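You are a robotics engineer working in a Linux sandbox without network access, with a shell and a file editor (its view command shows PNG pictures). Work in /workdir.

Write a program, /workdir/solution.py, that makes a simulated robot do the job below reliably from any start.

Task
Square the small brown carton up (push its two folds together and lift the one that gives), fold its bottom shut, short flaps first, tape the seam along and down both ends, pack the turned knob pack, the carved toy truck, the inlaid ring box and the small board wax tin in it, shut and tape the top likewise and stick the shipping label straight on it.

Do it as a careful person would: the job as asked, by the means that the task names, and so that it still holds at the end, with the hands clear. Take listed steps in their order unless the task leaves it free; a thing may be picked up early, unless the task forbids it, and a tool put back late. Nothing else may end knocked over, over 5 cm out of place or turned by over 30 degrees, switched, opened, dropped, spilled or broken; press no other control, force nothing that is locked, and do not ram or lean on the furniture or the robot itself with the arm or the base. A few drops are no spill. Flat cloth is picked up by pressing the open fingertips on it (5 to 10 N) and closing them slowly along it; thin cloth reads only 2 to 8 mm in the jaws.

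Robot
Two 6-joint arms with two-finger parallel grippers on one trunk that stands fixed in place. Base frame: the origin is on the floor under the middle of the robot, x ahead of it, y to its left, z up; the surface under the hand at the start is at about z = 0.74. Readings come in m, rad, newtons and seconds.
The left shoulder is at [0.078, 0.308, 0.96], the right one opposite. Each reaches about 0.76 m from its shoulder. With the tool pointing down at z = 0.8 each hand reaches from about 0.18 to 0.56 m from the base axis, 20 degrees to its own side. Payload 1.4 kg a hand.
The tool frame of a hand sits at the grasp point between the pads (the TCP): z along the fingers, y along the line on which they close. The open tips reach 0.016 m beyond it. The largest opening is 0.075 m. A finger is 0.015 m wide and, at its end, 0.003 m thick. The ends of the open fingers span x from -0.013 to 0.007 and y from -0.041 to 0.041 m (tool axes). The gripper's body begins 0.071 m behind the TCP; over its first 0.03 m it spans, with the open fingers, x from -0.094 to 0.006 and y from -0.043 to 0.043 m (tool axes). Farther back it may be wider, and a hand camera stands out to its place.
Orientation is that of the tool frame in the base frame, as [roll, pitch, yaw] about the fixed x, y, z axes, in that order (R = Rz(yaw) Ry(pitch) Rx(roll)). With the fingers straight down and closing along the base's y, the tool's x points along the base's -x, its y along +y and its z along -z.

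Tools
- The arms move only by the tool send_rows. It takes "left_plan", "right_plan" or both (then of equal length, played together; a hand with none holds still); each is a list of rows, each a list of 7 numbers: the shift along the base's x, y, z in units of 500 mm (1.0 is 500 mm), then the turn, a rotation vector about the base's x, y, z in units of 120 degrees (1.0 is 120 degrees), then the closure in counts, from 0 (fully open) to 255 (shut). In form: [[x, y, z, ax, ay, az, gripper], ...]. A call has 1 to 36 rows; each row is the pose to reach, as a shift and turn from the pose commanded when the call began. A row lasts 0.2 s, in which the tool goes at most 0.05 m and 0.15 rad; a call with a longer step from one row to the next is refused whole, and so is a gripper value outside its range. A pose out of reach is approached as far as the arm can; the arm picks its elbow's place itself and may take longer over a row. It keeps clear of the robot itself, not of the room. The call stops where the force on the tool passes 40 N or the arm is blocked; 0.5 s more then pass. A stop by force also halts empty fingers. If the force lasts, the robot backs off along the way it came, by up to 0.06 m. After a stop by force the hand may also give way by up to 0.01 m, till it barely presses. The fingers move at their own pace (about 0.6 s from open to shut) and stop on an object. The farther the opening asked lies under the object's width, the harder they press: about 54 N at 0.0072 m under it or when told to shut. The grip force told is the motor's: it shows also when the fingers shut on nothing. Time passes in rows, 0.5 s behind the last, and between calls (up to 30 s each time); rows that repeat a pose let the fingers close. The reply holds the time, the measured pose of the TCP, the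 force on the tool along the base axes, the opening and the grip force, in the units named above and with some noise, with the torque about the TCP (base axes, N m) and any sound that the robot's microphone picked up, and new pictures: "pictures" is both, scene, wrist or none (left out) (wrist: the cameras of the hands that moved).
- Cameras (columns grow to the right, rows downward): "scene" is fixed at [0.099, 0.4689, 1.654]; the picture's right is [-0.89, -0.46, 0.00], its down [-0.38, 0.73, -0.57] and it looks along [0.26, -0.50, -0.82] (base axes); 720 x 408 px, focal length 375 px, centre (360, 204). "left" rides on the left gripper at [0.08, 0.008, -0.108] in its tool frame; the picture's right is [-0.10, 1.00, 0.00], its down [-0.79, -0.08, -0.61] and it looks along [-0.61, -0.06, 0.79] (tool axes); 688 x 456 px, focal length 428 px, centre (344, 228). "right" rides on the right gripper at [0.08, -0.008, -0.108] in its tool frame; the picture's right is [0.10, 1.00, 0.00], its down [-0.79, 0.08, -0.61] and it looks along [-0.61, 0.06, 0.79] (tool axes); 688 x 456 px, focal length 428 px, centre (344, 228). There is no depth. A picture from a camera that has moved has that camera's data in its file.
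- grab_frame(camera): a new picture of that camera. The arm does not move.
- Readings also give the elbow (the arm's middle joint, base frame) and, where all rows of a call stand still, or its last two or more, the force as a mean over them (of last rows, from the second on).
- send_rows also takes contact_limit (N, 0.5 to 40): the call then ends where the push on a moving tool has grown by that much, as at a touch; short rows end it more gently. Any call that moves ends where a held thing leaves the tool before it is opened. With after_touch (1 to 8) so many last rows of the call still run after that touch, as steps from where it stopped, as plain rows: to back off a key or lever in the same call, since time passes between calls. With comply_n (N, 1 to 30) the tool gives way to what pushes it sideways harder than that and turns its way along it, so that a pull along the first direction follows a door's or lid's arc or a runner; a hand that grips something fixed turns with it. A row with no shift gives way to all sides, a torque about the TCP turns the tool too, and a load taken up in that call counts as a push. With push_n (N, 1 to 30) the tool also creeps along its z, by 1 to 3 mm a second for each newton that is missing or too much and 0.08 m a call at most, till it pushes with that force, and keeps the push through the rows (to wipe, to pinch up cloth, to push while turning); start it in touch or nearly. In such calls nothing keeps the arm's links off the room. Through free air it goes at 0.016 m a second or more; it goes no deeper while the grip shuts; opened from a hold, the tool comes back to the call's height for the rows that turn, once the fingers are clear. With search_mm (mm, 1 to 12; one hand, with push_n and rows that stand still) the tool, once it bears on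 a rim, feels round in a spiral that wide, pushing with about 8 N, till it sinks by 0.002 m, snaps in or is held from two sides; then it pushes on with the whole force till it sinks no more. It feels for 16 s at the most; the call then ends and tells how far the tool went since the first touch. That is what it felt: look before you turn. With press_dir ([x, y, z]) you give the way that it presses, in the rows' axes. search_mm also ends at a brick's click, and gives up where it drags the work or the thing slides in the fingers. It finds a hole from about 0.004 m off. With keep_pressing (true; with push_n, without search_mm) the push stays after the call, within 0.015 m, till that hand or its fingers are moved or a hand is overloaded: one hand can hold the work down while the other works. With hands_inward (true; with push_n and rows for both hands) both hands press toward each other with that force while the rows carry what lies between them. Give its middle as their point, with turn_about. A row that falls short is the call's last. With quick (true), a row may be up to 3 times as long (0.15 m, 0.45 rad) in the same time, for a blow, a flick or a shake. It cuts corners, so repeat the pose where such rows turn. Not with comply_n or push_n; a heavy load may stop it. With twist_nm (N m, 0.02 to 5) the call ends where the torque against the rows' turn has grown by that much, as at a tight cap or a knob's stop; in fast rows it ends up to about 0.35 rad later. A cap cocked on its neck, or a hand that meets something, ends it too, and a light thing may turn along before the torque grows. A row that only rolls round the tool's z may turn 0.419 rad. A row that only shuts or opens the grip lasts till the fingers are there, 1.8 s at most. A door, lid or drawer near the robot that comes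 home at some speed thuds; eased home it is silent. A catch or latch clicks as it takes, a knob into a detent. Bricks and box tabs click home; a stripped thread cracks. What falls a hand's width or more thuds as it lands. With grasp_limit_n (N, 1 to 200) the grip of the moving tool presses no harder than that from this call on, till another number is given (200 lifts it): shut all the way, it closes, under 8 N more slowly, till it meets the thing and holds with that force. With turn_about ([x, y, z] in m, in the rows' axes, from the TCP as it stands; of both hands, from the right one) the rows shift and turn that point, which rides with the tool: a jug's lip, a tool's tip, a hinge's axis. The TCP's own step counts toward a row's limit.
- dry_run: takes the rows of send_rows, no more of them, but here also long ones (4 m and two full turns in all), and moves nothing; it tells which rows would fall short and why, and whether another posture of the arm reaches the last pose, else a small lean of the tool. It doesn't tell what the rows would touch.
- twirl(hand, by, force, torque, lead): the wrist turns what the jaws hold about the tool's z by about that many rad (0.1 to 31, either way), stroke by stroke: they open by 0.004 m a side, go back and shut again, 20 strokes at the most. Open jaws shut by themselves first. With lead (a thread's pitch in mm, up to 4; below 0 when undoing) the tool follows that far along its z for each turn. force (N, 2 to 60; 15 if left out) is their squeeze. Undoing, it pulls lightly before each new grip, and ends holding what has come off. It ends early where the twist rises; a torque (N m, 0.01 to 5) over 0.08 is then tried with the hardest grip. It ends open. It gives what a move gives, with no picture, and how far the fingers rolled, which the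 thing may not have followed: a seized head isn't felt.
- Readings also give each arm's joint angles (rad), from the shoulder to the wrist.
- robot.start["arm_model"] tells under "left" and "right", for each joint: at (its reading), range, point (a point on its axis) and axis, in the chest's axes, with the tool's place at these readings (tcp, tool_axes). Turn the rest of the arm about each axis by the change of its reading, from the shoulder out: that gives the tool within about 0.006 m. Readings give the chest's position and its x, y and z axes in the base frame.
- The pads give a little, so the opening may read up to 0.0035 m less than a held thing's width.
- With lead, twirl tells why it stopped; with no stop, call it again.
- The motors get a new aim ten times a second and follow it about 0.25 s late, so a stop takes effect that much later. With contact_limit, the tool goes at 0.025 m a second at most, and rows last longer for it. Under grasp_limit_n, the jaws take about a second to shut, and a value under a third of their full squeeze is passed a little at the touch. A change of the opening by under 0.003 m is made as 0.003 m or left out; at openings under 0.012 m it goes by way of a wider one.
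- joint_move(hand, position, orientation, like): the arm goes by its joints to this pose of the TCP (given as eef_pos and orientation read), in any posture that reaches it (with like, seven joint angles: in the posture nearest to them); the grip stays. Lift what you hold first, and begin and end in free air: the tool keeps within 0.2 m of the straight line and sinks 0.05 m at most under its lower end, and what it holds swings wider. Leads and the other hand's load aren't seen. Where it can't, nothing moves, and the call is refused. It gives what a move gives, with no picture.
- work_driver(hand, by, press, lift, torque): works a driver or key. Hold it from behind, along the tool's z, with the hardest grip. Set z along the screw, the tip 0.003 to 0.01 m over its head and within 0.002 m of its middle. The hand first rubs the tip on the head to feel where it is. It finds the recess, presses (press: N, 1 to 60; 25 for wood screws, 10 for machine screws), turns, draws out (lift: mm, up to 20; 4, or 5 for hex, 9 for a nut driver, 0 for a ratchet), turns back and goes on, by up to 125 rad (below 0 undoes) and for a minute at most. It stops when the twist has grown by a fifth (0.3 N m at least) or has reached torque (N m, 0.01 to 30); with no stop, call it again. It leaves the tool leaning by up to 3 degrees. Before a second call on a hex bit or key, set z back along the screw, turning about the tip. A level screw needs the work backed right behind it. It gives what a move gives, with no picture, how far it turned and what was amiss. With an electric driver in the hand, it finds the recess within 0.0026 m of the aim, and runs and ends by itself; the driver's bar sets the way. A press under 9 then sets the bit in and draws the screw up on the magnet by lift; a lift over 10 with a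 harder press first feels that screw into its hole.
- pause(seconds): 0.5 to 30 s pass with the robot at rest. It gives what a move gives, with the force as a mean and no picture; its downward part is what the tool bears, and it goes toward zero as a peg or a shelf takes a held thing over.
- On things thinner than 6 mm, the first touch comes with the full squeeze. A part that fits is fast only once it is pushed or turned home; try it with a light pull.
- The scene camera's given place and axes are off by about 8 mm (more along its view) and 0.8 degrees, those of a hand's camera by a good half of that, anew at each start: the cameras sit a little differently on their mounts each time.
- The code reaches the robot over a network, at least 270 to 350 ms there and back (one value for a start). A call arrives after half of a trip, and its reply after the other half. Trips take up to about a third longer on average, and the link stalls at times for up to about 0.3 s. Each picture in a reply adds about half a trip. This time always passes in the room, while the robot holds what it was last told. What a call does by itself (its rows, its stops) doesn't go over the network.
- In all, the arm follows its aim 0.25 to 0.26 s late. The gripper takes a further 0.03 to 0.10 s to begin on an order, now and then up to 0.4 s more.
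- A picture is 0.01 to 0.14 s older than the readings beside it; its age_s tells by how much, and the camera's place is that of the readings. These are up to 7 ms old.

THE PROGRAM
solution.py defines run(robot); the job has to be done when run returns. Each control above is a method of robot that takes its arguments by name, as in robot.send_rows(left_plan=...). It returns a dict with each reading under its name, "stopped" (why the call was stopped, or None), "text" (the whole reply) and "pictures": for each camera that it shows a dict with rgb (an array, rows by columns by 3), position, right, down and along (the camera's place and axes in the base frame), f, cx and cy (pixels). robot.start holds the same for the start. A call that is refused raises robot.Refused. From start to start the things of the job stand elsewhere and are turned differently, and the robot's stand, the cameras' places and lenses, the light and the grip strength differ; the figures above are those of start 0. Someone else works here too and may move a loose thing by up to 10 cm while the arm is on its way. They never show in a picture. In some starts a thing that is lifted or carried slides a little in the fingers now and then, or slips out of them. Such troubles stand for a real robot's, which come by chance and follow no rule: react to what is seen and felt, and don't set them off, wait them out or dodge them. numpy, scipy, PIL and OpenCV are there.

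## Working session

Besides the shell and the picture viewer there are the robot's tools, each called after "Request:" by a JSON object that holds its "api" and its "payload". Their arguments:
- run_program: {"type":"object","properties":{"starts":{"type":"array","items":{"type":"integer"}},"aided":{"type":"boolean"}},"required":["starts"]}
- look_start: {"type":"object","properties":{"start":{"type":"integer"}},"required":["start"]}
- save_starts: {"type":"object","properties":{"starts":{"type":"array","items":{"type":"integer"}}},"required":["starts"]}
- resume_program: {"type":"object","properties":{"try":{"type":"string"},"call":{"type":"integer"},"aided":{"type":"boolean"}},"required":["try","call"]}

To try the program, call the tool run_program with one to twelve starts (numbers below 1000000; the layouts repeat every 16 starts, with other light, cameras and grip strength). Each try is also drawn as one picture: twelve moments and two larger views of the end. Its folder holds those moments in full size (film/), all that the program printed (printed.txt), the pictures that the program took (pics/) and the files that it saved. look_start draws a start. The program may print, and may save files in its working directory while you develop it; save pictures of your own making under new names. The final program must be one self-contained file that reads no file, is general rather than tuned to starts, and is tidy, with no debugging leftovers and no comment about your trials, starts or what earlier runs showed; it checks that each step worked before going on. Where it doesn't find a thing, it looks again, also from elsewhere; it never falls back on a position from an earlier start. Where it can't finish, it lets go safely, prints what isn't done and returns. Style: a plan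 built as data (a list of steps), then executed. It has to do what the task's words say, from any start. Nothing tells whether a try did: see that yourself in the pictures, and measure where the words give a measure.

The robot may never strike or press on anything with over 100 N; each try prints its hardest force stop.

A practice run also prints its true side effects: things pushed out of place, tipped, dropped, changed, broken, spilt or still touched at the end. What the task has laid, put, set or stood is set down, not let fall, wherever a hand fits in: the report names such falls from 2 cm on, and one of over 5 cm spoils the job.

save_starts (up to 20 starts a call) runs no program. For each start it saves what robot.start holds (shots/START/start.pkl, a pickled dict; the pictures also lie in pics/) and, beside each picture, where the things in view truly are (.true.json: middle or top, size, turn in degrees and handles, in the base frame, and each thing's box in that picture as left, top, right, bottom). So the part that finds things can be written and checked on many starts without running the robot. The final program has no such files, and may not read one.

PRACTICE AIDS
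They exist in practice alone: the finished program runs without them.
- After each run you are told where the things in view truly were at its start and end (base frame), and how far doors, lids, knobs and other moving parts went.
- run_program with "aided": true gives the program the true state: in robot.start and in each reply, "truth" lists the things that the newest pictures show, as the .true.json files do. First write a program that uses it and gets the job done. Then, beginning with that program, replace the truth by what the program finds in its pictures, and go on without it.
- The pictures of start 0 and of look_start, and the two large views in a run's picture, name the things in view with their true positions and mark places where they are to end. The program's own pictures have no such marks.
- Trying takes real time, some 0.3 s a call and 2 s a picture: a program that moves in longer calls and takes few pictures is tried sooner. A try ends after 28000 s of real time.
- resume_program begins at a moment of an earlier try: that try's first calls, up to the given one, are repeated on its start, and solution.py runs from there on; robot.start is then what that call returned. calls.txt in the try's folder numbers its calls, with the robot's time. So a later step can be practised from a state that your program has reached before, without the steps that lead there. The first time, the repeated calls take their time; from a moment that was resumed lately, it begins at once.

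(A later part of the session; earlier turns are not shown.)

```bash
cd /workdir; cat fin/f_holds.py
```

```text
# ---------------------------------------------------------------- how the hands stand to the work

def lack(have, want, unit_of_lack):
    """By how much values fall short of what is wanted, as one number."""
    return norm(np.maximum(want - np.asarray(have), 0)) / unit_of_lack


def between(a, b, share): return a + (b - a) * share


class Room:
    """What a piece of work has to keep clear of: boxes, and the table's near edge."""

    def __init__(self, boxes, near): self.boxes, self.near = boxes, near
    def keeps(self, points, mm): return lack(distance(points, self.boxes), mm / 1000, 0.006)
    def bears(self, points, mm): return lack(np.asarray(points)[..., 0], self.near + mm / 1000, 0.005)

    def strain(self, ways, work=(), mm=7):
        """What stands against the hands being at these waypoints, with the boxes of the work about them."""
        strain, arms = [], []
        for hand, way in ways.items():
            q, margin = way.solve(hand)
            give = jacobian(hand, q, way.pt).T @ way.F / STIFF
            X, r = balls(hand, q); arms.append((balls(hand, q + give)[0], X, r))
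            points = hand_points(way.gap / 1000)
            P = way.p + (points[points[:, 2] < -0.01] - way.pt) @ way.R.T
            strain += [lack(np.r_[margin, q + give - Q_LOW, Q_HIGH - q - give], 0.16, 0.05), lack(-abs(give), -0.14, 0.02),
                       lack(leeway(hand, X, r), 0.014, 0.005), lack(X[3:5, 0], 0.07, 0.015), lack(P[:, 2], TABLE + 0.008, 0.004),
                       self.keeps(P, 15), lack(distance(P, work), mm / 1000, 0.004),
                       lack(distance(X[:5], [*self.boxes, *work]) - r[:5], 0.015, 0.005)]
        return strain + [lack([apart(a[k], a[2], b[k], b[2]) for k in (0, 1)], 0.012, 0.005) for a, b in itertools.combinations(arms, 2)]


class Sweep(Room):
    """Gathers the points near the table that a piece of work passes through."""

    def __init__(self, *holds):
        super().__init__([], 0)
        self.points = np.zeros((0, 3))
        for hold in holds: hold.strains(self)

    def keeps(self, points, mm):
        self.points = np.vstack([self.points, points[points[:, 2] < TABLE + 0.09]])
        return 0


class Hold:
    """The hands' waypoints for one piece of work. CHOICES is what is free in them: a likely value and a spread each."""
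    CHOICES = {}

    def __init__(self, x, **given):
        vars(self).update(zip(self.CHOICES, x), choices=x, **given)

    @classmethod
    def suited(cls, room, start=(), **given):
        """The choices that strain the arms least; .left_over tells what strain remains."""
        likely, spread = np.array(list(cls.CHOICES.values()), float).T
        first = (np.r_[start, likely[len(start):]] - likely) / spread + 0.3
        fit = least_squares(lambda u: np.r_[cls(likely + u * spread, **given).strains(room), 0.5 * u], first, max_nfev=25, ftol=0.005)
        hold = cls(likely + fit.x * spread, **given)
        hold.left_over = fit.fun[:-len(likely)].max()
        return hold


class Dragging(Hold):
    """Both fingertips press on the flat carton and slide it towards the spot goal, 40 degrees at a time."""
    CHOICES = dict(way_x=(0, 0.04), way_y=(0, 0.04), way_yaw=(0, 12), left_x=(-30, 40), left_y=(20, 40), left_tilt=(18, 6), left_roll=(0, 30),
                   right_x=(140, 40), right_y=(-20, 40), right_tilt=(8, 8), right_roll=(0, 30))
    FACE, HALF = V(75, 0, 2 * BOARD), V(160, 97)        # the middle of what is pressed on, and its usable half sizes
    PRESS, PULL = 7, 2.8                                # N

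    @property
    def part(self): return 1 / math.ceil(abs(self.goal[2] - self.carton.spot[2]) / 40 + 0.01)

    def spot(self, share):
        bulge = V(self.way_x, self.way_y, self.way_yaw) * 4 * share * (1 - share)
        return shifted(between(shifted(self.carton.spot, self.FACE[0]), shifted(self.goal, self.FACE[0]), share) + bulge, -self.FACE[0])

    def press(self, hand, share, up=0, effort=0, pull=ZERO):
        x, y, tilt, roll = (getattr(self, f'{hand}_{part}') for part in ('x', 'y', 'tilt', 'roll'))
        p = on_table(*self.spot(share))(x, y, self.FACE[2] + up)
        return Way(p, tool(heading(p - shoulder(hand)), tilt, roll), 0, pull - UP * effort * self.PRESS)

    def strains(self, room):
        tips = V((self.left_x, self.left_y), (self.right_x, self.right_y))
        strain = [lack(-outside(tips - self.FACE[:2], self.HALF), 0, 5), lack(norm(tips[0] - tips[1]), 150, 15), lack((-self.left_tilt, -self.right_tilt), -28, 2)]
        for share in np.linspace(0, 1, 7)[1:]:
            carton = self.carton.but(spot=self.spot(share))
            strain += [room.keeps(skin(carton.boxes(), 0.04), 15), room.bears(carton.frame(*self.FACE), 60)]
        for share, up in ((0, 30), (0, 0), (self.part / 2, 0), (self.part, 0), (self.part, 30)):
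            ways = {hand: self.press(hand, share, up, 1) for hand in HANDS}
            strain += room.strain(ways) + [room.bears([way.p for way in ways.values()], 25)]
        return strain


class Turning(Dragging):
    """The same on the shut end of the carton while it stands on its open one."""
    CHOICES = {**Dragging.CHOICES, 'way_x': (0, 0.01), 'way_y': (0, 0.01), 'left_x': (-75, 20), 'left_y': (0, 20), 'right_x': (75, 20), 'right_y': (0, 20)}
    FACE, HALF, PRESS, PULL = V(0, 0, HEIGHT + FLAP + BOARD), V(90, 45), 4.5, 3.4


class Squaring(Hold):
    """The left fingertip pins the lower layer of the flat carton; the right one lifts the far fold and pushes it over."""
    CHOICES = dict(pin_x=(-25, 18), az=(75, 10), tilt=(35, 3), fold_az=(180, 12), fold_tilt=(29, 3))
    FOLD_Y, OVER = -45, 137

    def pin(self, y, z, push=0):
        at = self.carton.frame
        return Way(at(self.pin_x, y, z), at.R @ tool(self.az, self.tilt, self.az + 3), 0, at.along(0, max(push - 5, 0) / 4, -push))

    def fold(self, angle, push=0, out=0):
        at = self.carton.frame; R = at.R @ Ry(-angle)
        r, under = np.interp(angle, (0, 90), (148, 137)) + out, np.interp(angle, (0, 6, 60), (1.5, 7.4, 4))
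        force = at.along(-max(sin(angle), angle < 90), 0, cos(angle) * (0.5 if angle < 90 else 1)) * push
        return Way(at(110, self.FOLD_Y, BOARD) + R @ V(r, 0, -under) / 1000, at.R @ tool(self.fold_az, self.fold_tilt, self.fold_az - 90), 0, force)

    def strains(self, room):
        at, pin = self.carton.frame, self.pin(-124, 3, 10)
        strain = [room.bears([at(self.pin_x, -135), at(275, self.FOLD_Y)], 15), room.bears(at(0, 0), 60)]
        for angle in (2, 90, 120, self.OVER):
            boxes = self.carton.but(skew=angle).boxes()
            strain += room.strain({'left': pin, 'right': self.fold(angle, 3)}, boxes, 2) + [room.keeps(skin(boxes, 0.04), 15)]
        return strain


class Raising(Hold):
    """The left hand pinches the lying carton's upper long flap, lifts the carton by it and stands it up at the spot goal."""
    CHOICES = dict(x=(0, 25), az=(45, 8), dip=(16, 4), roll=(90, 5), yaw_share=(0.3, 0.3), way_x=(0, 0.04), way_y=(0, 0.04))

    def state(self, angle):
        """The frame of the carton's middle when it has been turned up by angle."""
        k, height = angle / 90, self.carton.but(lying=False).rim - HEIGHT / 2
        x, y = between(self.carton.middle.origin[:2], self.goal[:2], k) + V(self.way_x, self.way_y) * 4 * k * (1 - k)
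        yaw = between(self.carton.spot[2], self.goal[2], k + (self.yaw_share - 0.5) * 4 * k * (1 - k))
        z = height * sin(angle) + (WIDTH / 2 + BOARD) * cos(angle) + np.interp(angle, (0, 20, 80, 90), (0, 14, 20, 0))
        return Frame(on_table(x, y)(0, 0, z), Rz(yaw) @ Rx(90 - angle))

    def pinch(self, angle, gap=0):
        middle, bent = self.state(angle), np.interp(angle, (0, 30, 80, 90), (self.dip, 2, 4, 0))
        flap = -bent if angle else self.carton.upper[2]
        hinge = V(self.x + WIDTH / 2 * cos(self.carton.skew), WIDTH / 2 * sin(self.carton.skew) + BOARD / 2, HEIGHT / 2)
        return Way(middle(*hinge + 63 * V(0, -sin(flap), cos(flap))), middle.R @ Rx(-90 - bent) @ tool(self.az, 90, self.roll), gap, pt=ZERO)

    def strains(self, room):
        strain = []
        for angle in (0, 30, 60, 90):
            middle = self.state(angle); boxes = panels(middle, self.carton.skew, self.carton.upper, self.carton.lower)
            strain += room.strain({'left': self.pinch(angle)}, boxes[:7] + boxes[8:], 3)
            strain += [room.keeps(skin(boxes, 0.04), 20), room.bears(middle.origin, 60)]
        return strain + room.strain({'left': self.pinch(0, 40).back(60)}) + room.strain({'left': self.pinch(90, 40).back(45)})


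class Folding(Hold):
    """Both hands push a pair of facing flaps in, so that their pushes on the light carton cancel.

    CREASE is the greatest torque that such a flap takes, in N mm, and DEEP the angle that it is pushed to.
    """

    def hinge(self, hand):
        """The frame of a hand's flap: x along the hinge, y into the carton, z up."""
        at, k = self.carton.frame, self.FLAPS[hand]
        R, reach = at.R @ Rz(90 * k), LENGTH / 2 if k % 2 else WIDTH / 2
        return Frame(at.origin + R @ V(self.shift * (1 if k < 2 else -1), -reach - BOARD / 2, self.carton.rim - BOARD * (k % 2)) / 1000, R)

    def reach(self, angle): return np.interp(angle, (30, min(self.DEEP, 130)), (60, self.r))

    def push(self, hand, angle, effort=0, out=0, shear=0, lift=0):
        """The fingertip on a flap at this angle. An effort of 1 is the force that the crease usually takes."""
        hinge, along, normal = self.hinge(hand), V(0, sin(angle), cos(angle)), V(0, -cos(angle), sin(angle))
        inward, aside, yaw, back = (getattr(self, f'{hand}_{part}', 0) for part in ('inward', 'aside', 'yaw', 'back'))
        R = hinge.R @ Rx(inward - np.interp(angle, (85, 130), (0, back))) @ Ry(aside) @ Rz(yaw) @ DOWN
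        force = effort * self.CREASE * np.interp(angle, (0, 10, 24, 45, 80, 110), (0.2, 0.55, 1, 1, 0.65, 0.45)) / self.reach(angle)
        return Way(hinge(*along * (self.reach(angle) + lift) + normal * (3.5 + out)), R, 0, hinge.along(*-force * normal - V(shear, 0, 0)))

    def felt(self, hand, arm):
        """How far a hand has folded its flap, with what effort, and by how much its tip has sunk towards the hinge."""
        _, y, z = self.hinge(hand).local(arm.pose()[0])
        angle = heading((z, y)) + 4; usual = self.push(hand, angle, 1).F
        return angle, arm.exerts() @ usual / (usual @ usual), self.reach(angle) - math.hypot(y, z)

    def folded(self, angle):
        return self.carton.but(upper=[angle if k in self.FLAPS.values() else a for k, a in enumerate(self.carton.upper)])

    def strains(self, room):
        boxes = self.carton.boxes()
        strain = [room.bears(corners(boxes[::3]).mean(1), 10), room.keeps(skin(boxes[::3], 0.04), 20)]
        for angle, effort, out in ((0, 0, 20), (52, 1.2, 0), (82, 1.2, 0), (self.DEEP, 1, 0))[:3 + (self.DEEP > 90)]:
            ways = {hand: self.push(hand, angle, effort, out) for hand in HANDS}
            flaps = enumerate(self.folded(angle).boxes()[1::3])
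            work = [backed(flap, 25) if k in self.FLAPS.values() else backed(backed(flap, -90), 4) for k, flap in flaps if k in self.FLAPS.values() or k % 2 == 0]
            strain += room.strain(ways, work, 3)
        return strain


class ShortFolding(Folding):
    CHOICES = dict(shift=(4, 15), r=(40, 4), left_inward=(18, 10), left_aside=(-3, 10), left_yaw=(-35, 40), left_back=(17, 8),
                   right_inward=(0, 10), right_aside=(-10, 10), right_yaw=(-100, 40), right_back=(14, 8))
    FLAPS, CREASE, DEEP, SHEARS = {'left': 3, 'right': 1}, 320, 145, (1.5, 2.8, 0, -1.5, 4)


class LongFolding(Folding):
    CHOICES = dict(shift=(0, 12), r=(52, 3), left_inward=(35, 8), left_aside=(15, 12), left_yaw=(-80, 40),
                   right_inward=(38, 8), right_aside=(0, 12), right_yaw=(-45, 40))
    FLAPS, CREASE, DEEP, SHEARS = {'left': 2, 'right': 0}, 470, 84, (0,)


class Taping(Hold):
    """The right hand rolls the gun up the carton's +x wall, along the seam and down the other wall, and tips it to cut.
    The left hand first keeps the long flaps shut, and then steadies the carton from beside the tape."""
    CHOICES = dict(rise=(80, 4), fall=(40, 1), shut_x=(-55, 12), shut_tilt=(24, 5), steady_x=(-10, 25), steady_y=(50, 5),
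                   steady_az=(-40, 25), steady_tilt=(25, 5), steady_roll=(-40, 40))
    LOW, END, PAUSE = 74, LENGTH / 2 + BOARD + 10, 52       # the roller: how far down the walls, x at the walls, x while the left hand shifts
    CUT, GIVE = 20, 7       # the tipping that brings the blade to the wall; how far gun and fingers give under the roller's push, mm
    ROLLER_AT, off = GUN_GRIP.local(ROLLER / 1000) / 1000, ZERO     # off: by how much the roller has been felt to stand off, mm

    def roller(self, x, down, force=ZERO, tipped=0):
        """The roller at x, down mm below where it rolls on the top. The gun leans up from the seam less and less."""
        at, lean = self.carton.frame, np.interp(x, (-115, self.PAUSE), (self.fall, self.rise)) + tipped
        p = at(*self.off + V(x, 0, self.carton.rim + BOARD + 10 - down))
        return Way(p, at.R @ Ry(lean) @ Rx(90) @ GUN_GRIP.R, 0, at.R @ force, self.ROLLER_AT)

    def miss(self, arm):
        """How far an arm's roller stands from its goal, along the carton's axes."""
        return (arm.pose(self.ROLLER_AT)[0] - arm.goal(self.ROLLER_AT).p) @ self.carton.frame.R * 1000

    def shut(self, up, gap, force=ZERO):
        at = self.carton.frame
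        return Way(at(self.shut_x, 0, self.carton.rim + BOARD + up), at.R @ tool(0, self.shut_tilt), gap, at.R @ force)

    def steady(self, up, force=ZERO):
        at = self.carton.frame
        return Way(at(self.steady_x, self.steady_y, self.carton.rim + BOARD + up),
                   at.R @ tool(self.steady_az, self.steady_tilt, self.steady_roll), 0, at.R @ force)

    def gun(self, way):
        R = way.R @ GUN_GRIP.R.T
        return Frame(way.p - R @ ROLLER / 1000, R)

    def strains(self, room):
        shut, steady, push = self.shut(0, 40, V(3, 0, -16)), self.steady(0, V(-3, 0, -16)), V(5.5, 0, 0)
        strain = room.strain({'left': self.shut(50, 75)})
        midway = self.roller(self.PAUSE, 0, -5 * UP)
        for left, right in ((shut, self.roller(self.END + 20, self.LOW)), (shut, self.roller(self.END, 0, -push)), (self.shut(25, 40), midway),
                            (self.steady(30), midway), (steady, self.roller(-30, 0, -6 * UP)), (steady, self.roller(-self.END, 0, push)),
                            (steady, self.roller(-self.END, self.LOW, push)), (steady, self.roller(-self.END - 12, 30)),
                            (steady, self.roller(-self.END - 22, self.LOW, ZERO, self.CUT))):
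            gun = self.gun(right); points = gun.origin + GUN_SKIN @ gun.R.T / 1000
            strain += room.strain({'left': left, 'right': right}) + [room.keeps(points, 15), lack(distance(points, [SHELF]), 0.02, 0.005)]
            strain.append(lack(distance(left.p + (hand_points(left.gap / 1000) - TIP) @ left.R.T, gun_boxes(gun)), 0.012, 0.004))
        return strain


class Tipping(Hold):
    """Both hands squeeze the shut end of the carton, each with one open finger, and lay it down at the spot goal."""
    CHOICES = dict(lean=(45, 3), first=(50, 5), last=(-15, 5))

    def squeeze(self, hand, angle, force=0, out=0):
        s = SIDE[hand]
        at = on_table(*between(shifted(self.carton.spot, 0, -48), shifted(self.goal, 0, -6), angle / 90))
        R = at.R @ Rx(between(self.first, self.last, angle / 90)) @ tool(90 - 90 * s, self.lean, -90 * s)
        z = 126 * sin(angle) + 120 * cos(angle) + 12 * sin(2 * angle)
        finger = TIP - V(0, 0.0375, 0) * np.sign(R[:, 1] @ at.along(s))
        return Way(at(-s * (LENGTH / 2 + BOARD + out), 0, z), R, 75, at.along(s * force), finger)

    def strains(self, room):
        walls = self.carton.boxes()[::3]
        strain = [room.bears(corners(walls).mean(1), 10), room.keeps(skin(walls, 0.04), 20)]
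        for angle, out in ((0, 25), (0, 0), (45, 0), (90, 0), (90, 25)):
            strain += room.strain({hand: self.squeeze(hand, angle, 7 * (out == 0), out) for hand in HANDS})
        return strain


class Arrangement(Hold):
    """Where the carton lies to be squared, where it stands to be shut and taped, and where it is tipped and laid down."""
    PARTS = (Squaring, Raising, ShortFolding, LongFolding, Taping, ShortFolding, LongFolding, Taping, Tipping, Raising)
    CHOICES = dict(flat_x=(0.44, 0.04), flat_y=(-0.1, 0.04), flat_yaw=(-85, 12), x=(0.42, 0.04), y=(-0.12, 0.04), yaw=(-35, 12),
                   tip_x=(0, 0.025), tip_y=(0, 0.025), tip_yaw=(-40, 12), laid_x=(0, 25), laid_y=(-20, 25), laid_yaw=(-5, 10),
                   **{f'{k} {name}': choice for k, part in enumerate(PARTS) for name, choice in part.CHOICES.items()})

    def __init__(self, x, **given):
        super().__init__(x, **given)
        self.flat, self.standing = V(self.flat_x, self.flat_y, self.flat_yaw), V(self.x, self.y, self.yaw)
        self.tipping = self.standing + V(self.tip_x, self.tip_y, self.tip_yaw)
        self.laid = shifted(self.tipping, self.laid_x, self.laid_y, self.laid_yaw)

    def holds(self):
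        shut, ends = V(90, 90, 90, 90), V(0, 85, 0, 85)
        inverted, upright = Carton(self.standing, False, 90), Carton(self.standing, False, 90, lower=shut)
        cartons = (Carton(self.flat), Carton(self.flat, skew=87), inverted, inverted.but(upper=ends), inverted, upright,
                   upright.but(upper=ends), upright, inverted.but(spot=self.tipping, upper=shut), Carton(self.laid, skew=90, lower=shut))
        for k, (part, carton) in enumerate(zip(self.PARTS, cartons)):
            x = [getattr(self, f'{k} {name}') for name in part.CHOICES]
            goal = {Raising: self.standing, Tipping: self.laid}.get(part, carton.spot)
            yield (k, *x, *carton.spot, *goal), part(x, carton=carton, goal=goal)

    def strains(self, room):
        for key, hold in self.holds():
            if key not in self.known: self.known[key] = hold.strains(room)
        return [s for key, _ in self.holds() for s in self.known[key]]
```

```bash
cd /workdir; cat fin/g_job.py fin/h_carry.py
```

```text
# ---------------------------------------------------------------- the job's state

REST = {'left': Way(V(0.26, 0.40, 0.99), tool(25, 10), pt=ZERO), 'right': Way(V(0.26, -0.44, 0.99), tool(-30, 10), pt=ZERO)}
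CAMERA_AT = {hand: V(0.08, 0.008 * SIDE[hand], -0.108) for hand in HANDS}


def camera_axes(hand):
    """A hand camera's right, down and along in the tool frame, as columns."""
    along, down = unit((-0.61, -0.06 * SIDE[hand], 0.79)), V(-0.79, -0.08 * SIDE[hand], -0.61)
    right = unit(np.cross(down, along))
    return np.c_[right, np.cross(along, right), along]


def watching(hand, eye, target, roll):
    """The waypoint that puts a hand's camera at eye, with target above the fingers in its picture."""
    along = unit(target - eye); down = rotv(along * rad(roll)) @ unit(np.cross(along, np.cross(V(1, 0, 0), along)))
    R = np.c_[np.cross(down, along), down, along] @ Rx(-13) @ camera_axes(hand).T
    return Way(eye, R, 75, pt=CAMERA_AT[hand])


class Job(Bot):
    """The robot, its cameras and what it knows of the table."""

    def __init__(self, robot):
        super().__init__(robot)
        self.carton, self.spots = None, {}      # spots: x, y and yaw of each thing that stands on the table
        self.near, self.sides = 0.35, (-0.6, 0.3)       # the table's near edge (x), and its right and left edges (y)
        self.layout, self.gun_home = None, None

    def boxes(self, *without):
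        """What stands on the table, as boxes."""
        things = [box for name, spot in self.spots.items() if name not in without for box in shape(name, spot)]
        return things + ([] if 'carton' in without else self.carton.boxes())

    def room(self, *without): return Room(self.boxes(*without), self.near)

    def rest(self, *hands, boxes=None):
        for hand in hands or HANDS:
            if norm(self.arms[hand].goal(ZERO).p - REST[hand].p) > 0.03:
                self.travel(hand, REST[hand], boxes or self.boxes())

    def hold(self, kind, room=None, **given):
        """The best hold of a kind for the carton as it is, sought also from the choices that the layout has made."""
        tried = []
        for start in [(), *(hold.choices for _, hold in self.layout.holds() if type(hold) is kind)]:
            tried.append(kind.suited(room or self.room('carton'), start, **{'carton': self.carton, **given}))
            if tried[-1].left_over < 1: break
        best = min(tried, key=lambda hold: hold.left_over)
        self.log_hold(best)
        return best

    def withdraw(self, ways, **options):
        """Moves the hands towards their waypoints as far as they reach with ease."""
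        for hand, way in ways.items():
            now = self.arms[hand].goal(way.pt)
            shares = [k for k in np.linspace(0, 1, 9) if way.but(p=between(now.p, way.p, k)).solve(hand)[1] > 0.04]
            ways[hand] = way.but(p=between(now.p, way.p, max(shares, default=0)))
        return self.move(ways, **{'step': 18, **options})

    def go(self, hand, way, boxes=None, **options):
        """Takes a hand to a waypoint, the other one making way where it has to."""
        other = OTHER[hand]
        if apart(*balls(hand, way.solve(hand)[0]), *balls(other, self.arms[other].q)) < 0.005: self.rest(other)
        self.travel(hand, way, boxes or self.boxes(), **options)

    def gather(self, ways):
        """Takes both hands to their waypoints, first the one whose place is the freer."""
        def freedom(hand): return apart(*balls(hand, ways[hand].solve(hand)[0]), *balls(OTHER[hand], self.arms[OTHER[hand]].q))
        for hand in sorted(ways, key=freedom, reverse=True): self.go(hand, ways[hand])
        self.settle(*ways)

    def viewpoints(self, hand, targets, boxes, reach):
        """One viewpoint on each target, in postures that differ as much as they can, in a short order."""
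        points, other = hand_points(0.075), balls(OTHER[hand], self.arms[OTHER[hand]].q)
        chosen = []
        for target in targets:
            fine = []
            for _ in range(600):
                slant = unit(V(*self.rng.normal(size=2) * 0.55, 1))
                way = watching(hand, target + slant * self.rng.uniform(*reach), target, self.rng.uniform(-180, 180))
                q, margin = way.solve(hand)
                ordinary = margin > 0.2 and slant[2] > 0.6 and chain(hand, q)[2][3:, 0].min() > 0.14 and abs(q[4] - math.pi / 2) < 0.9
                if ordinary and clearance(hand, q, points, boxes, other) > 0.035:
                    unlike = [norm((q - c) * V(1.5, 1.5, 1.5, 1, 1, 0.6)) for c, _ in chosen] or [-norm(q - self.arms[hand].q)]
                    fine.append((min(unlike), q, way))
                    if len(fine) == 25: break
            if fine: chosen.append(max(fine, key=lambda f: f[0])[1:])
        q = self.arms[hand].q
        while chosen:
            q, way = chosen.pop(int(np.argmin([abs(c - q).max() for c, _ in chosen])))
            yield way

    def tour(self, hand, targets, boxes, reach=(0.27, 0.42)):
        """Takes a hand's picture of each target that it can get a view of."""
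        for way in self.viewpoints(hand, targets, boxes, reach):
            try: self.travel(hand, way, boxes)
            except Trouble: continue
            yield self.eyes.look(hand)

    def spot_of(self, name, views, near=None):
        """Where the views show a thing, or None. What has a colour like its own is left out of them."""
        alike = ('carton', 'leaflet', 'toy truck', 'ring box') if name in ('toy truck', 'ring box') else ()
        return locate(name, views, self.boxes(name, *{'carton', *self.spots} - {*alike}), near)[0]

    def note(self, name, spot):
        """Keeps a thing's new spot, at the one of its like turns that is nearest to the old; gives how far it moved."""
        old = self.spots[name]
        self.spots[name] = V(*spot[:2], old[2] + wrap(spot[2] - old[2], SYMMETRY[name]))
        return norm(spot[:2] - old[:2])

    def find(self, name):
        """Looks for a thing that is not where it was, ever wider about that place."""
        self.rest()
        last, views = on_table(*self.spots[name]), [self.eyes.look('scene')]
        hand = 'left' if last.origin[1] > -0.1 else 'right'
        for spread in (30, 80, 150):
            views += self.tour(hand, [last(*self.rng.normal(size=2) * spread) for _ in range(2)], self.boxes() + UNEXPLORED[:1])
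            spot = self.spot_of(name, views)
            if spot is not None: return self.note(name, spot)
            hand = OTHER[hand] if abs(last.origin[1]) < 0.25 else hand
        raise Trouble(f'the {name} is not to be seen')

    def see_carton(self, *hands, otherwise=None):
        """Looks at the carton from the scene camera and with the hands, and brings its state up to date.

        otherwise is a state that it may be in instead.
        """
        views = []
        for _ in range(3):
            for hand in hands or HANDS:
                walls = corners(self.carton.boxes()[::3]).mean(1)
                views += self.tour(hand, [between(walls.mean(0), wall, 0.3) for wall in walls[:2]], self.boxes(), (0.33, 0.45))
            views.append(self.eyes.look('scene'))
            carton, share = fit_carton(views, self.carton)
            for state in filter(None, (self.carton, otherwise)):
                if share < 0.65: carton, share = max((carton, share), fit_carton(views, sought_carton(views, state)), key=lambda f: f[1])
            self.log(carton, share, views)
            if share > 0.5:
                self.carton = carton
                return
            self.rest(*hands)
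        raise Trouble('the carton is not to be seen as it should be')


UNEXPLORED = [(V(0.5, 0, TABLE), LEVEL, V(0.4, 1, 0.09)), (V(0.86, -0.3, TABLE), LEVEL, V(0.3, 0.4, 0.4)),
              (V(0.4, 0.9, 1), LEVEL, V(1, 0.33, 1)), (V(0.4, -1, 1), LEVEL, V(1, 0.28, 1))]
OVERVIEW = {'left': [(0.27, 0.2), (0.5, 0.25), (0.52, 0.05)], 'right': [(0.45, -0.5), (0.64, -0.3), (0.24, -0.35)]}
CARTON_MARKS = {'left': [(-70, -70), (-70, 70), (-40, 0), (0, -60), (0, 60), (-70, 0)],
                'right': [(-50, -70), (-50, 70), (200, -70), (200, 70), (75, 0), (150, 0)]}


def survey(job):
    """Looks at the table from many postures, and calibrates arms and cameras on the flat carton."""
    first = [job.eyes.refresh(View(camera, job.robot.start['pictures'][camera], job.arms)) for camera in ('scene', 'right')]
    job.rest(boxes=UNEXPLORED)
    views = [job.eyes.look('scene')]
    spot = flat_carton(first + views)
    for hand in ('right', 'left'):
        views += job.tour(hand, [V(x, y, TABLE) for x, y in OVERVIEW[hand]], UNEXPLORED, (0.36, 0.48))
        if spot is None: spot = flat_carton(views)
        if spot is None: raise Trouble('the flat carton is not to be seen')
        views += job.tour(hand, [on_table(*spot)(*mark) for mark in CARTON_MARKS[hand]], UNEXPLORED)
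        job.rest(hand, boxes=UNEXPLORED)
    job.carton, share = job.eyes.calibrate(views, spot, (50, 45, 30, 18, 10, 6))
    job.log(job.carton, share, views)
    if share < 0.5: raise Trouble('the pictures of the flat carton do not agree')
    job.near, job.sides = table_edges(views)
    for name in ('feeder', 'leaflet', 'gun', *GOODS):
        hand = 'right' if name in ('leaflet', 'gun') else 'left'
        for _ in range(4):
            spot = feeder(views) if name == 'feeder' else leaflet(views, job.boxes()) if name == 'leaflet' else job.spot_of(name, views)
            if spot is not None: break
            views += job.tour(hand, [V(x, y, TABLE) + job.rng.normal(size=3) * V(0.06, 0.06, 0) for x, y in OVERVIEW[hand]], UNEXPLORED)
        else:
            raise Trouble(f'the {name} is not to be seen')
        job.spots[name] = spot
    job.gun_home = job.spots['gun']

# ---------------------------------------------------------------- carrying things

def grips(point, turns): return [Frame(V(*point) / 1000, tool(az, tilt)) for az in turns for tilt in range(-30, 41, 10)]


GRIPS = {'knob pack': grips((0, 0, 29), (0, 180)), 'toy truck': grips((0, 0, 31), (0, 180)), 'ring box': grips((0, 0, 29), range(0, 360, 90)),
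         'wax tin': grips((0, 0, 25), range(0, 360, 30)), 'gun': grips((-75, -18, 25), (0,))[2:7]}
JAWS = {'knob pack': 48, 'toy truck': 28, 'ring box': 52, 'wax tin': 56, 'gun': 23}     # a thing's width between the pads, mm
WEIGHT = {'gun': (V(30, -5, 25), 4), **{name: (V(0, 0, 18), 1) for name in GOODS}}      # where its weight acts, and that weight


def grasp(spot, grip, gap=None, up=0):
    """The waypoint at which the hand has the grip on a thing at spot."""
    at = on_table(*spot)
    return Way(at(*grip.origin * 1000) + UP * up / 1000, at.R @ grip.R, gap, pt=ZERO)


def wide(name): return min(JAWS[name] + 32, 75)
def eyeing(way): return way.but(p=way.p + UP * 0.03 + way.R @ V(0.04, 0, -0.07))


def awkwardness(room, hand, name, spot, grip):
    """How much stands against a hand taking a thing from spot, or leaving it there, with this grip."""
    way = grasp(spot, grip, wide(name))
    if way.solve(hand)[1] < 0: return 50
    tips = way.p + hand_points(way.gap / 1000)[:len(FINGER)] @ way.R.T
    strain = [s for w in (way, way.back(50), eyeing(way)) for s in room.strain({hand: w})]
    return norm(strain + [room.keeps(tips, 10)]) + 0.5 * (1 + way.R[2, 2])


def holding(job, hand, name): return abs(job.arms[hand].gap - JAWS[name] + 1) < 6


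def pick(job, name, choose):
    """Takes a thing up from the table. choose() gives the hand, the grip and whatever goes with them; so does this."""
    sought = False
    for _ in range(7):
        hand, grip, *more = choose(); arm = job.arms[hand]
        job.go(hand, eyeing(grasp(job.spots[name], grip, 75)))
        spot = job.spot_of(name, [job.eyes.look(hand)], job.spots[name])
        sought = spot is None and not sought
        if sought: job.find(name)
        if sought or spot is not None and job.note(name, spot) > 0.02: continue
        way = grasp(job.spots[name], grip, wide(name))
        job.move({hand: way.back(45)}, hold=1); job.settle(hand)
        if job.move({hand: way}, step=12, hold=1) and norm(arm.pose(ZERO)[0] - way.p) < 0.012:
            job.move({hand: way.but(gap=0)}, hold=3)
        if holding(job, hand, name):
            arm.load = grip.local(WEIGHT[name][0] / 1000) / 1000, WEIGHT[name][1]
            arm.held = grip.local(GUN_SKIN / 1000 if name == 'gun' else skin(shape(name, ZERO)) - UP * TABLE) / 1000
            if job.withdraw({hand: way.but(gap=0).back(0, 65)}, hold=1) and holding(job, hand, name): return hand, grip, *more
        arm.release()
        job.move({hand: Way(gap=75)}, hold=2); job.withdraw({hand: way.but(gap=75).back(30, 45)})
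    raise Trouble(f'the {name} cannot be picked up')


def put(job, name, hand, grip, spot):
    """Sets the thing in a hand down at spot. False where it slipped out on the way."""
    arm = job.arms[hand]
    try:
        job.go(hand, grasp(spot, grip, up=55), job.boxes(name), turn=0.1)
    except Trouble:
        if holding(job, hand, name): raise
    if holding(job, hand, name):
        job.move({hand: grasp(spot, grip, up=12)}, step=15, hold=1); job.settle(hand)
    kept = holding(job, hand, name)
    if kept:
        arm.release()
        job.move({hand: grasp(spot, grip, up=-1)}, step=5, hold=1)
        job.move({hand: grasp(spot, grip, wide(name))}, hold=3)
        job.withdraw({hand: grasp(spot, grip).back(30, 35)})
    at = arm.pose(ZERO)[0]
    arm.release(); job.spots[name] = V(*spot) if kept else V(*at[:2], spot[2])
    return kept


def carry(job, name, choose):
    """Moves a thing. choose() gives the hand, the grip and the spot to take it to."""
    for _ in range(4):
        if put(job, name, *pick(job, name, choose)): return
        job.find(name)
    raise Trouble(f'the {name} keeps slipping')


def free_spots(job, name, about, yaws, points=np.zeros((0, 3))):
    """Spots on the table where a thing stands clear of the others and of the points, nearest to about first."""
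    others, (right, left) = job.boxes(name), job.sides
    places = itertools.product(np.arange(job.near + 0.035, 0.62, 0.02), np.arange(right + 0.04, left - 0.035, 0.02))
    for x, y in sorted(places, key=lambda place: norm(place - about[:2]))[:400]:
        for yaw in yaws:
            own = shape(name, (x, y, yaw)); edges = skin(own[:1]); lost = max(job.near - edges[:, 0].min(), right - edges[:, 1].min(), edges[:, 1].max() - left)
            if lost < -0.005 and distance(skin(own), others).min() > 0.025 and distance(points, own).min(initial=1) > 0.028:
                yield V(x, y, yaw)


def best_move(job, name, spots, further=lambda spot: 0, held=None):
    """The least awkward hand, grip and spot for moving a thing to one of the spots; earlier ones are preferred."""
    room, best = job.room(name), (40,)
    takes = sorted(((awkwardness(room, hand, name, job.spots[name], grip), hand, grip) for hand in HANDS[name == 'gun':] for grip in held or GRIPS[name]), key=lambda t: t[0])
    for k, spot in enumerate(spots):
        if k * 0.004 + takes[0][0] > best[0] - 0.3: break
        later = further(spot) + k * 0.004
        for cost, hand, grip in takes[:10]:
            if later + cost < best[0]:
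                best = min(best, (later + cost + awkwardness(room, hand, name, spot, grip), hand, grip, spot), key=lambda b: b[0])
    job.log_choice(name, best)
    if best[0] > 10: raise Trouble(f'there is no way to move the {name}')
    return best[1:]


def clear_away(job, sweep):
    """Moves what is loose out of a sweep."""
    for name in sorted(('gun', *GOODS), key=lambda name: -job.spots[name][1]):
        if distance(sweep.points, shape(name, job.spots[name])).min() < 0.02:
            about = job.spots[name] + V(0, -0.05 if name == 'gun' else 0.05, 0)
            yaws = (40, 20, 0, -20) if name == 'gun' else about[2] + V(0, 45, -45, 90, -90)
            carry(job, name, lambda: best_move(job, name, free_spots(job, name, about, yaws, sweep.points)))
            job.rest()


def lay_gun_ready(job, sweep):
    """Turns the gun on the table so that the right hand can take the grip for taping."""
    def regrip(spot): return awkwardness(job.room('gun'), 'right', 'gun', spot, GUN_GRIP)
    if regrip(job.spots['gun']) > 1.5:
        carry(job, 'gun', lambda: best_move(job, 'gun', free_spots(job, 'gun', V(0.38, -0.56), (50, 35, 65), sweep.points), regrip))
```

```bash
cd /workdir; cat fin/i_carton.py fin/j_seal.py
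```

```text
# ---------------------------------------------------------------- squaring the carton

CREASE_SETS = 7         # seconds for which a crease is held, so that it springs back less


def fixtures(job): return job.room('carton', 'gun', *GOODS)


def arrange(job):
    """Chooses where on the table each piece of work is done."""
    plans = []
    for start in ((), (0.41, -0.26, -100, 0.38, -0.2, -35), (0.38, -0.2, -80, 0.35, -0.17, -45)):
        plans.append(Arrangement.suited(fixtures(job), start, known={}))
        if plans[-1].left_over < 2.2: break
    job.layout = min(plans, key=lambda plan: plan.left_over)
    job.layout.known.clear()
    job.log_layout(plans)


def fit_to_square(job):
    return job.hold(Squaring).left_over < 1.2 and job.hold(Raising, carton=job.carton.but(skew=90), goal=job.layout.standing).left_over < 1.2


def make_room(job):
    holds = [hold for _, hold in job.layout.holds()]
    if job.carton.skew < 20:
        holds.append(job.hold(Dragging, fixtures(job), goal=job.layout.flat))
    clear_away(job, Sweep(*holds))


def slide(job, kind, goal, will_do):
    """Slides the carton under both fingertips until it is at goal, or near it where will_do says that it will do."""
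    for _ in range(8):
        off = job.carton.spot - goal
        if (norm(off[:2]) < 0.01 and abs(off[2]) < 3) or (norm(off[:2]) < 0.03 and abs(off[2]) < 10 and will_do(job)): return
        hold = job.hold(kind, goal=goal)
        job.gather({hand: hold.press(hand, 0, 30) for hand in HANDS})
        job.play({hand: [hold.press(hand, 0, 8), hold.press(hand, 0, 0, 1)] for hand in HANDS}, step=5, hold=2)
        shares, ways = np.linspace(0, hold.part, 9), {hand: [] for hand in HANDS}
        for hand, (last, share) in itertools.product(HANDS, zip(shares, shares[1:])):
            step = hold.press(hand, share).p - hold.press(hand, last).p
            ways[hand].append(hold.press(hand, share, 0, 1, hold.PULL * step / (norm(step) + 0.0002)))
        job.play(ways, step=8, hold=2)
        for _ in range(3):
            misses = {hand: (hold.press(hand, hold.part).p - arm.pose()[0]) * V(1, 1, 0) for hand, arm in job.arms.items()}
            job.log_text(str([fmt(m[:2] * 1000) for m in misses.values()]))
            if max(map(norm, misses.values())) < 0.005: break
            ways = {hand: [hold.press(hand, hold.part, 0, 0, ways[hand][-1].F + 130 * miss)] for hand, miss in misses.items()}
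            job.play(ways, hold=2)
        job.play({hand: hold.press(hand, hold.part, 0, 0.7).but(p=arm.pose()[0]) for hand, arm in job.arms.items()})
        job.withdraw({hand: hold.press(hand, hold.part, 40) for hand in HANDS})
        job.carton = job.carton.but(spot=hold.spot(hold.part))
        job.see_carton()
    raise Trouble('the carton does not slide into place')


def drag(job): slide(job, Dragging, job.layout.flat, fit_to_square)


def pin_lower_layer(job, hold):
    """Feels with the left fingertip for the narrow ledge by which the lower layer juts out, and presses on it."""
    def height(y):
        trace, job.trace = job.trace, False
        job.move({'left': [job.left.goal().back(0, 14), hold.pin(y - 5, 22)]}, step=12)
        job.move({'left': [hold.pin(y - 2, 13), hold.pin(y, 7), hold.pin(y, 7, 4)]}, step=4, hold=1)
        job.trace = trace
        return (job.left.pose()[0][2] - TABLE) * 1000

    def on_ledge(z): return 1.3 < z - np.median(heights[:3]) < 4.8

    y, heights = -137, [height(-139), height(-137)]
    while y < -108 and heights[-1] < np.median(heights[:3]) + 4.8 and not all(map(on_ledge, heights[-3:])):
        y += 2; heights.append(height(y))
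    job.log_text(f'ledge {y} {fmt(heights, 1)}')
    for back in (0, 2, 3.5, 1, 5):
        if on_ledge(height(y - back) if back else heights[-1]):
            job.move({'left': hold.pin(y - back, 6, 11)}, hold=1)
            job.log_text(f'  {back} {(job.left.pose()[0][2] - TABLE) * 1000:.1f}')
            return True
    return False


def push_over(job, hold):
    """Lifts the far fold with the right fingertip and pushes it over, as far as it takes to spring back upright."""
    job.move({'right': [hold.fold(0, 0, 18).back(0, 5), hold.fold(0, 0, 15).but(F=-1.5 * UP)]}, step=4, hold=1)
    floor = UP * (job.right.pose()[0][2] - TABLE - 0.001)
    def arc(angles, push): return {'right': [way.but(p=way.p + floor) for way in (hold.fold(angle, push) for angle in angles)]}

    job.move(arc([0], 2), step=4, hold=1)
    job.move(arc((3, 6, 12, 20, 30), 3), step=8)
    job.move(arc((45, 60, 75, 90, 105, 120, hold.OVER), 3), step=12)
    job.call('pause', seconds=CREASE_SETS)
    job.move(arc((120, 105, 90, 75, 60), 0), step=12)


def square(job):
    """Pins the lower layer, lifts the far fold and pushes it past upright, so that the carton springs back to square."""
    for _ in range(4):
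        flat, hold = job.carton, job.hold(Squaring)
        job.gather({'left': hold.pin(-146, 30), 'right': hold.fold(0, 0, 22).back(0, 25)})
        if pin_lower_layer(job, hold):
            push_over(job, hold)
            job.carton = job.carton.but(skew=90)
        job.withdraw({'left': job.left.goal().back(45, 10)})
        job.see_carton(otherwise=flat)
        if job.carton.skew > 75: return
    raise Trouble('the carton does not open')


def stand_up(job):
    """Pinches the lying carton's upper flap and stands the carton on its other end."""
    hold = job.hold(Raising, goal=job.layout.standing)
    job.rest('right')
    job.gather({'left': hold.pinch(0, 44).back(60)})
    job.move({'left': hold.pinch(0, 44)}, step=15, hold=1)
    job.move({'left': hold.pinch(0, 0)}, hold=3)
    if not 1.2 < job.left.gap < 6: raise Trouble('the flap is not between the fingers')
    job.move({'left': [hold.pinch(angle) for angle in range(10, 91, 10)]}, step=12, turn=0.08, hold=1)
    job.move({'left': hold.pinch(90, 40)}, hold=2)
    job.withdraw({'left': hold.pinch(90, 40).back(55)})
    job.carton = job.carton.but(spot=hold.goal, lying=False)
    job.see_carton()


def lay_down(job):
    """Lays the carton that stands on its open end on its side."""
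    slide(job, Turning, job.layout.tipping, lambda job: job.hold(Tipping, goal=job.layout.laid).left_over < 1.5)
    hold, standing = job.hold(Tipping, goal=job.layout.laid), job.carton
    def both(*step): return {hand: hold.squeeze(hand, *step) for hand in HANDS}

    job.gather(both(0, 0, 30))
    job.play(both(0, 0, 12), step=10)
    job.play(both(0, 2), step=6, hold=1)
    job.play(both(0, 7), hold=2)
    job.play({hand: [hold.squeeze(hand, angle, 7) for angle in range(15, 91, 15)] for hand in HANDS}, step=12, turn=0.08, hold=1)
    job.play({hand: [hold.squeeze(hand, 90), hold.squeeze(hand, 90, 0, 20)] for hand in HANDS}, step=10, hold=1)
    job.withdraw({hand: hold.squeeze(hand, 90, 0, 25).back(20, 40) for hand in HANDS})
    job.carton = Carton(hold.goal, skew=90, lower=standing.upper)
    job.see_carton(otherwise=standing)
    if not job.carton.lying: raise Trouble('the carton does not tip over')

# ---------------------------------------------------------------- shutting and taping an end

def press_in(job, hold, shear):
    """Pushes both flaps in by stages, each with the force that the last one took. False where a flap catches.

    While the flaps pass the rim, shear pulls the carton square, so that they fit between its walls.
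    """
    efforts, lifts, angles = V(1, 1), V(0, 0), V(-90, -90)
    for _ in range(24):
        before, (angles, felt, sunk) = angles, np.transpose([hold.felt(hand, arm) for hand, arm in job.arms.items()])
        blocked = (felt > 1.7) & (angles > 72) & (angles < before + 4)
        if all(angles > hold.DEEP - 4 - 14 * blocked): return True
        if any(blocked & (angles < hold.DEEP - 18)) or np.ptp(angles) > 60: break
        if angles.mean() > 12: efforts = np.clip(0.3 * efforts + 0.7 * felt, 0.8, 1.6)
        lifts = np.clip(lifts + 0.7 * sunk, 0, 12)
        goals = np.minimum(np.maximum(angles, 0) + 13, min(max(angles.min(), 0) + 28, hold.DEEP))
        job.move({hand: hold.push(hand, goal, effort, 0, shear * (65 < goal < 115), lift)
                  for hand, goal, effort, lift in zip(HANDS, goals, efforts, lifts)}, step=5)
    return False


def fold_pair(job, kind, springs_to):
    """Pushes two facing flaps well past where they are to stay, and holds them there while their creases set."""
    hold = job.hold(kind)
    def pushes(*steps): return {hand: [hold.push(hand, *step) for step in steps] for hand in HANDS}

    job.gather({hand: hold.push(hand, 0, 0, 24).back(0, 30) for hand in HANDS})
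    job.move(pushes((0, 0, 24), (0, 0, 5)), step=15)
    for shear in hold.SHEARS:
        done = press_in(job, hold, shear)
        if done: break
        job.move(pushes((80, 0.8), (62, 0.4)), step=8)
    job.call('pause', seconds=CREASE_SETS)
    job.move(pushes(*[(angle,) for angle in np.linspace(hold.DEEP, springs_to - 12, 4)[1:]]), step=15)
    job.withdraw({hand: arm.goal().back(0, 60) for hand, arm in job.arms.items()})
    job.carton = hold.folded(springs_to)
    job.see_carton()
    if not done: raise Trouble('a flap catches')


def take_gun(job):
    lay_gun_ready(job, Sweep(*[hold for _, hold in job.layout.holds()][2:]))
    pick(job, 'gun', lambda: ('right', GUN_GRIP))
    job.gun_rest = job.spots.pop('gun')


def up_and_over(job, hold):
    """Rolls the gun up the near wall, and on till it is felt to have gone over the edge."""
    end, push = hold.END, V(-5.5, 0, 0)
    job.play({'right': [hold.roller(end, hold.LOW), hold.roller(end, hold.LOW, push)],
              'left': [hold.shut(0, 40, V(0, 0, -16)), hold.shut(0, 40, V(3, 0, -16))]}, step=8, hold=3)
    job.play({'right': hold.roller(end, 34, push)}, step=6)
    wall = hold.miss(job.right)[0]
    if abs(wall + hold.GIVE) > 16: raise Trouble('the roller does not meet the wall where it should')
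    hold.off = V(wall + hold.GIVE, 0, 0)
    for down in range(26, -20, -5):
        job.play({'right': hold.roller(end, down, 0.8 * push)}, step=5)
        if hold.miss(job.right)[0] < -hold.GIVE - 5: break
    else:
        raise Trouble('the roller does not get over the edge')
    job.play({'right': [hold.roller(end - 16, 0, V(-2, 0, -1)), hold.roller(end - 20, 0, V(-0.5, 0, -6))],
              'left': hold.shut(0, 40, V(0, 0, -16))}, step=4, hold=1)


def over_and_down(job, hold):
    """Lets the roller over the far edge, rolls it down that wall and tips the gun till its blade cuts the tape."""
    end, push = -hold.END, V(5.5, 0, 0)
    hold.off = hold.off + UP * (hold.miss(job.right)[2] + hold.GIVE - 2)
    job.play({'right': [hold.roller(end + 8, 1, -3 * UP), hold.roller(end - 10, 8), hold.roller(end - 10, 31)]}, step=6)
    job.play({'right': hold.roller(end, 31, push), 'left': hold.steady(0, V(-3, 0, -16))}, hold=3)
    if hold.miss(job.right)[0] > 25: raise Trouble('the roller does not meet the wall where it should')
    job.play({'right': hold.roller(end, hold.LOW, push)}, step=5)
    job.play({'right': hold.roller(end, hold.LOW, push, hold.CUT)}, turn=0.04, hold=1)
    job.play({'right': [hold.roller(end, hold.LOW, ZERO, hold.CUT), hold.roller(end - 22, hold.LOW, ZERO, hold.CUT)],
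              'left': hold.steady(0, V(0, 0, -16))}, step=8)


def tape(job):
    hold, press = job.hold(Taping), -6 * UP
    job.go('left', hold.shut(62, 75)); job.settle('left')
    job.travel('right', hold.roller(hold.END + 25, hold.LOW), job.boxes(), turn=0.08); job.settle('right')
    job.play({'left': [hold.shut(30, 75, -3 * UP), hold.shut(10, 60, -8 * UP), hold.shut(0, 40, -14 * UP)]}, step=10, hold=3)
    up_and_over(job, hold)
    job.play({'right': hold.roller(hold.PAUSE, 0, press)}, step=7)
    job.carton = job.carton.but(upper=[90] * 4)
    job.withdraw({'left': hold.shut(25, 40)})
    job.play({'left': [hold.steady(30), hold.steady(3), hold.steady(0, -16 * UP)]}, step=10, hold=1)
    job.play({'right': [hold.roller(x, 0, press) for x in (0, -55, -103)]}, step=8)
    over_and_down(job, hold)
    job.withdraw({'left': hold.steady(50)})
    job.rest('left')
    job.withdraw({'right': hold.roller(-hold.END - 22, -45, ZERO, hold.CUT)})


def return_gun(job):
    job.spots['gun'] = job.gun_rest
    put(job, 'gun', 'right', GUN_GRIP, job.gun_rest)
    job.see_carton()


def inspect(job):
    at = job.carton.frame
    for hand, x in (('left', -113), ('right', 113), ('left', 0)):
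        for view in job.tour(hand, [at(x, 0, job.carton.rim - 30)] * 2, job.boxes()): pass
```

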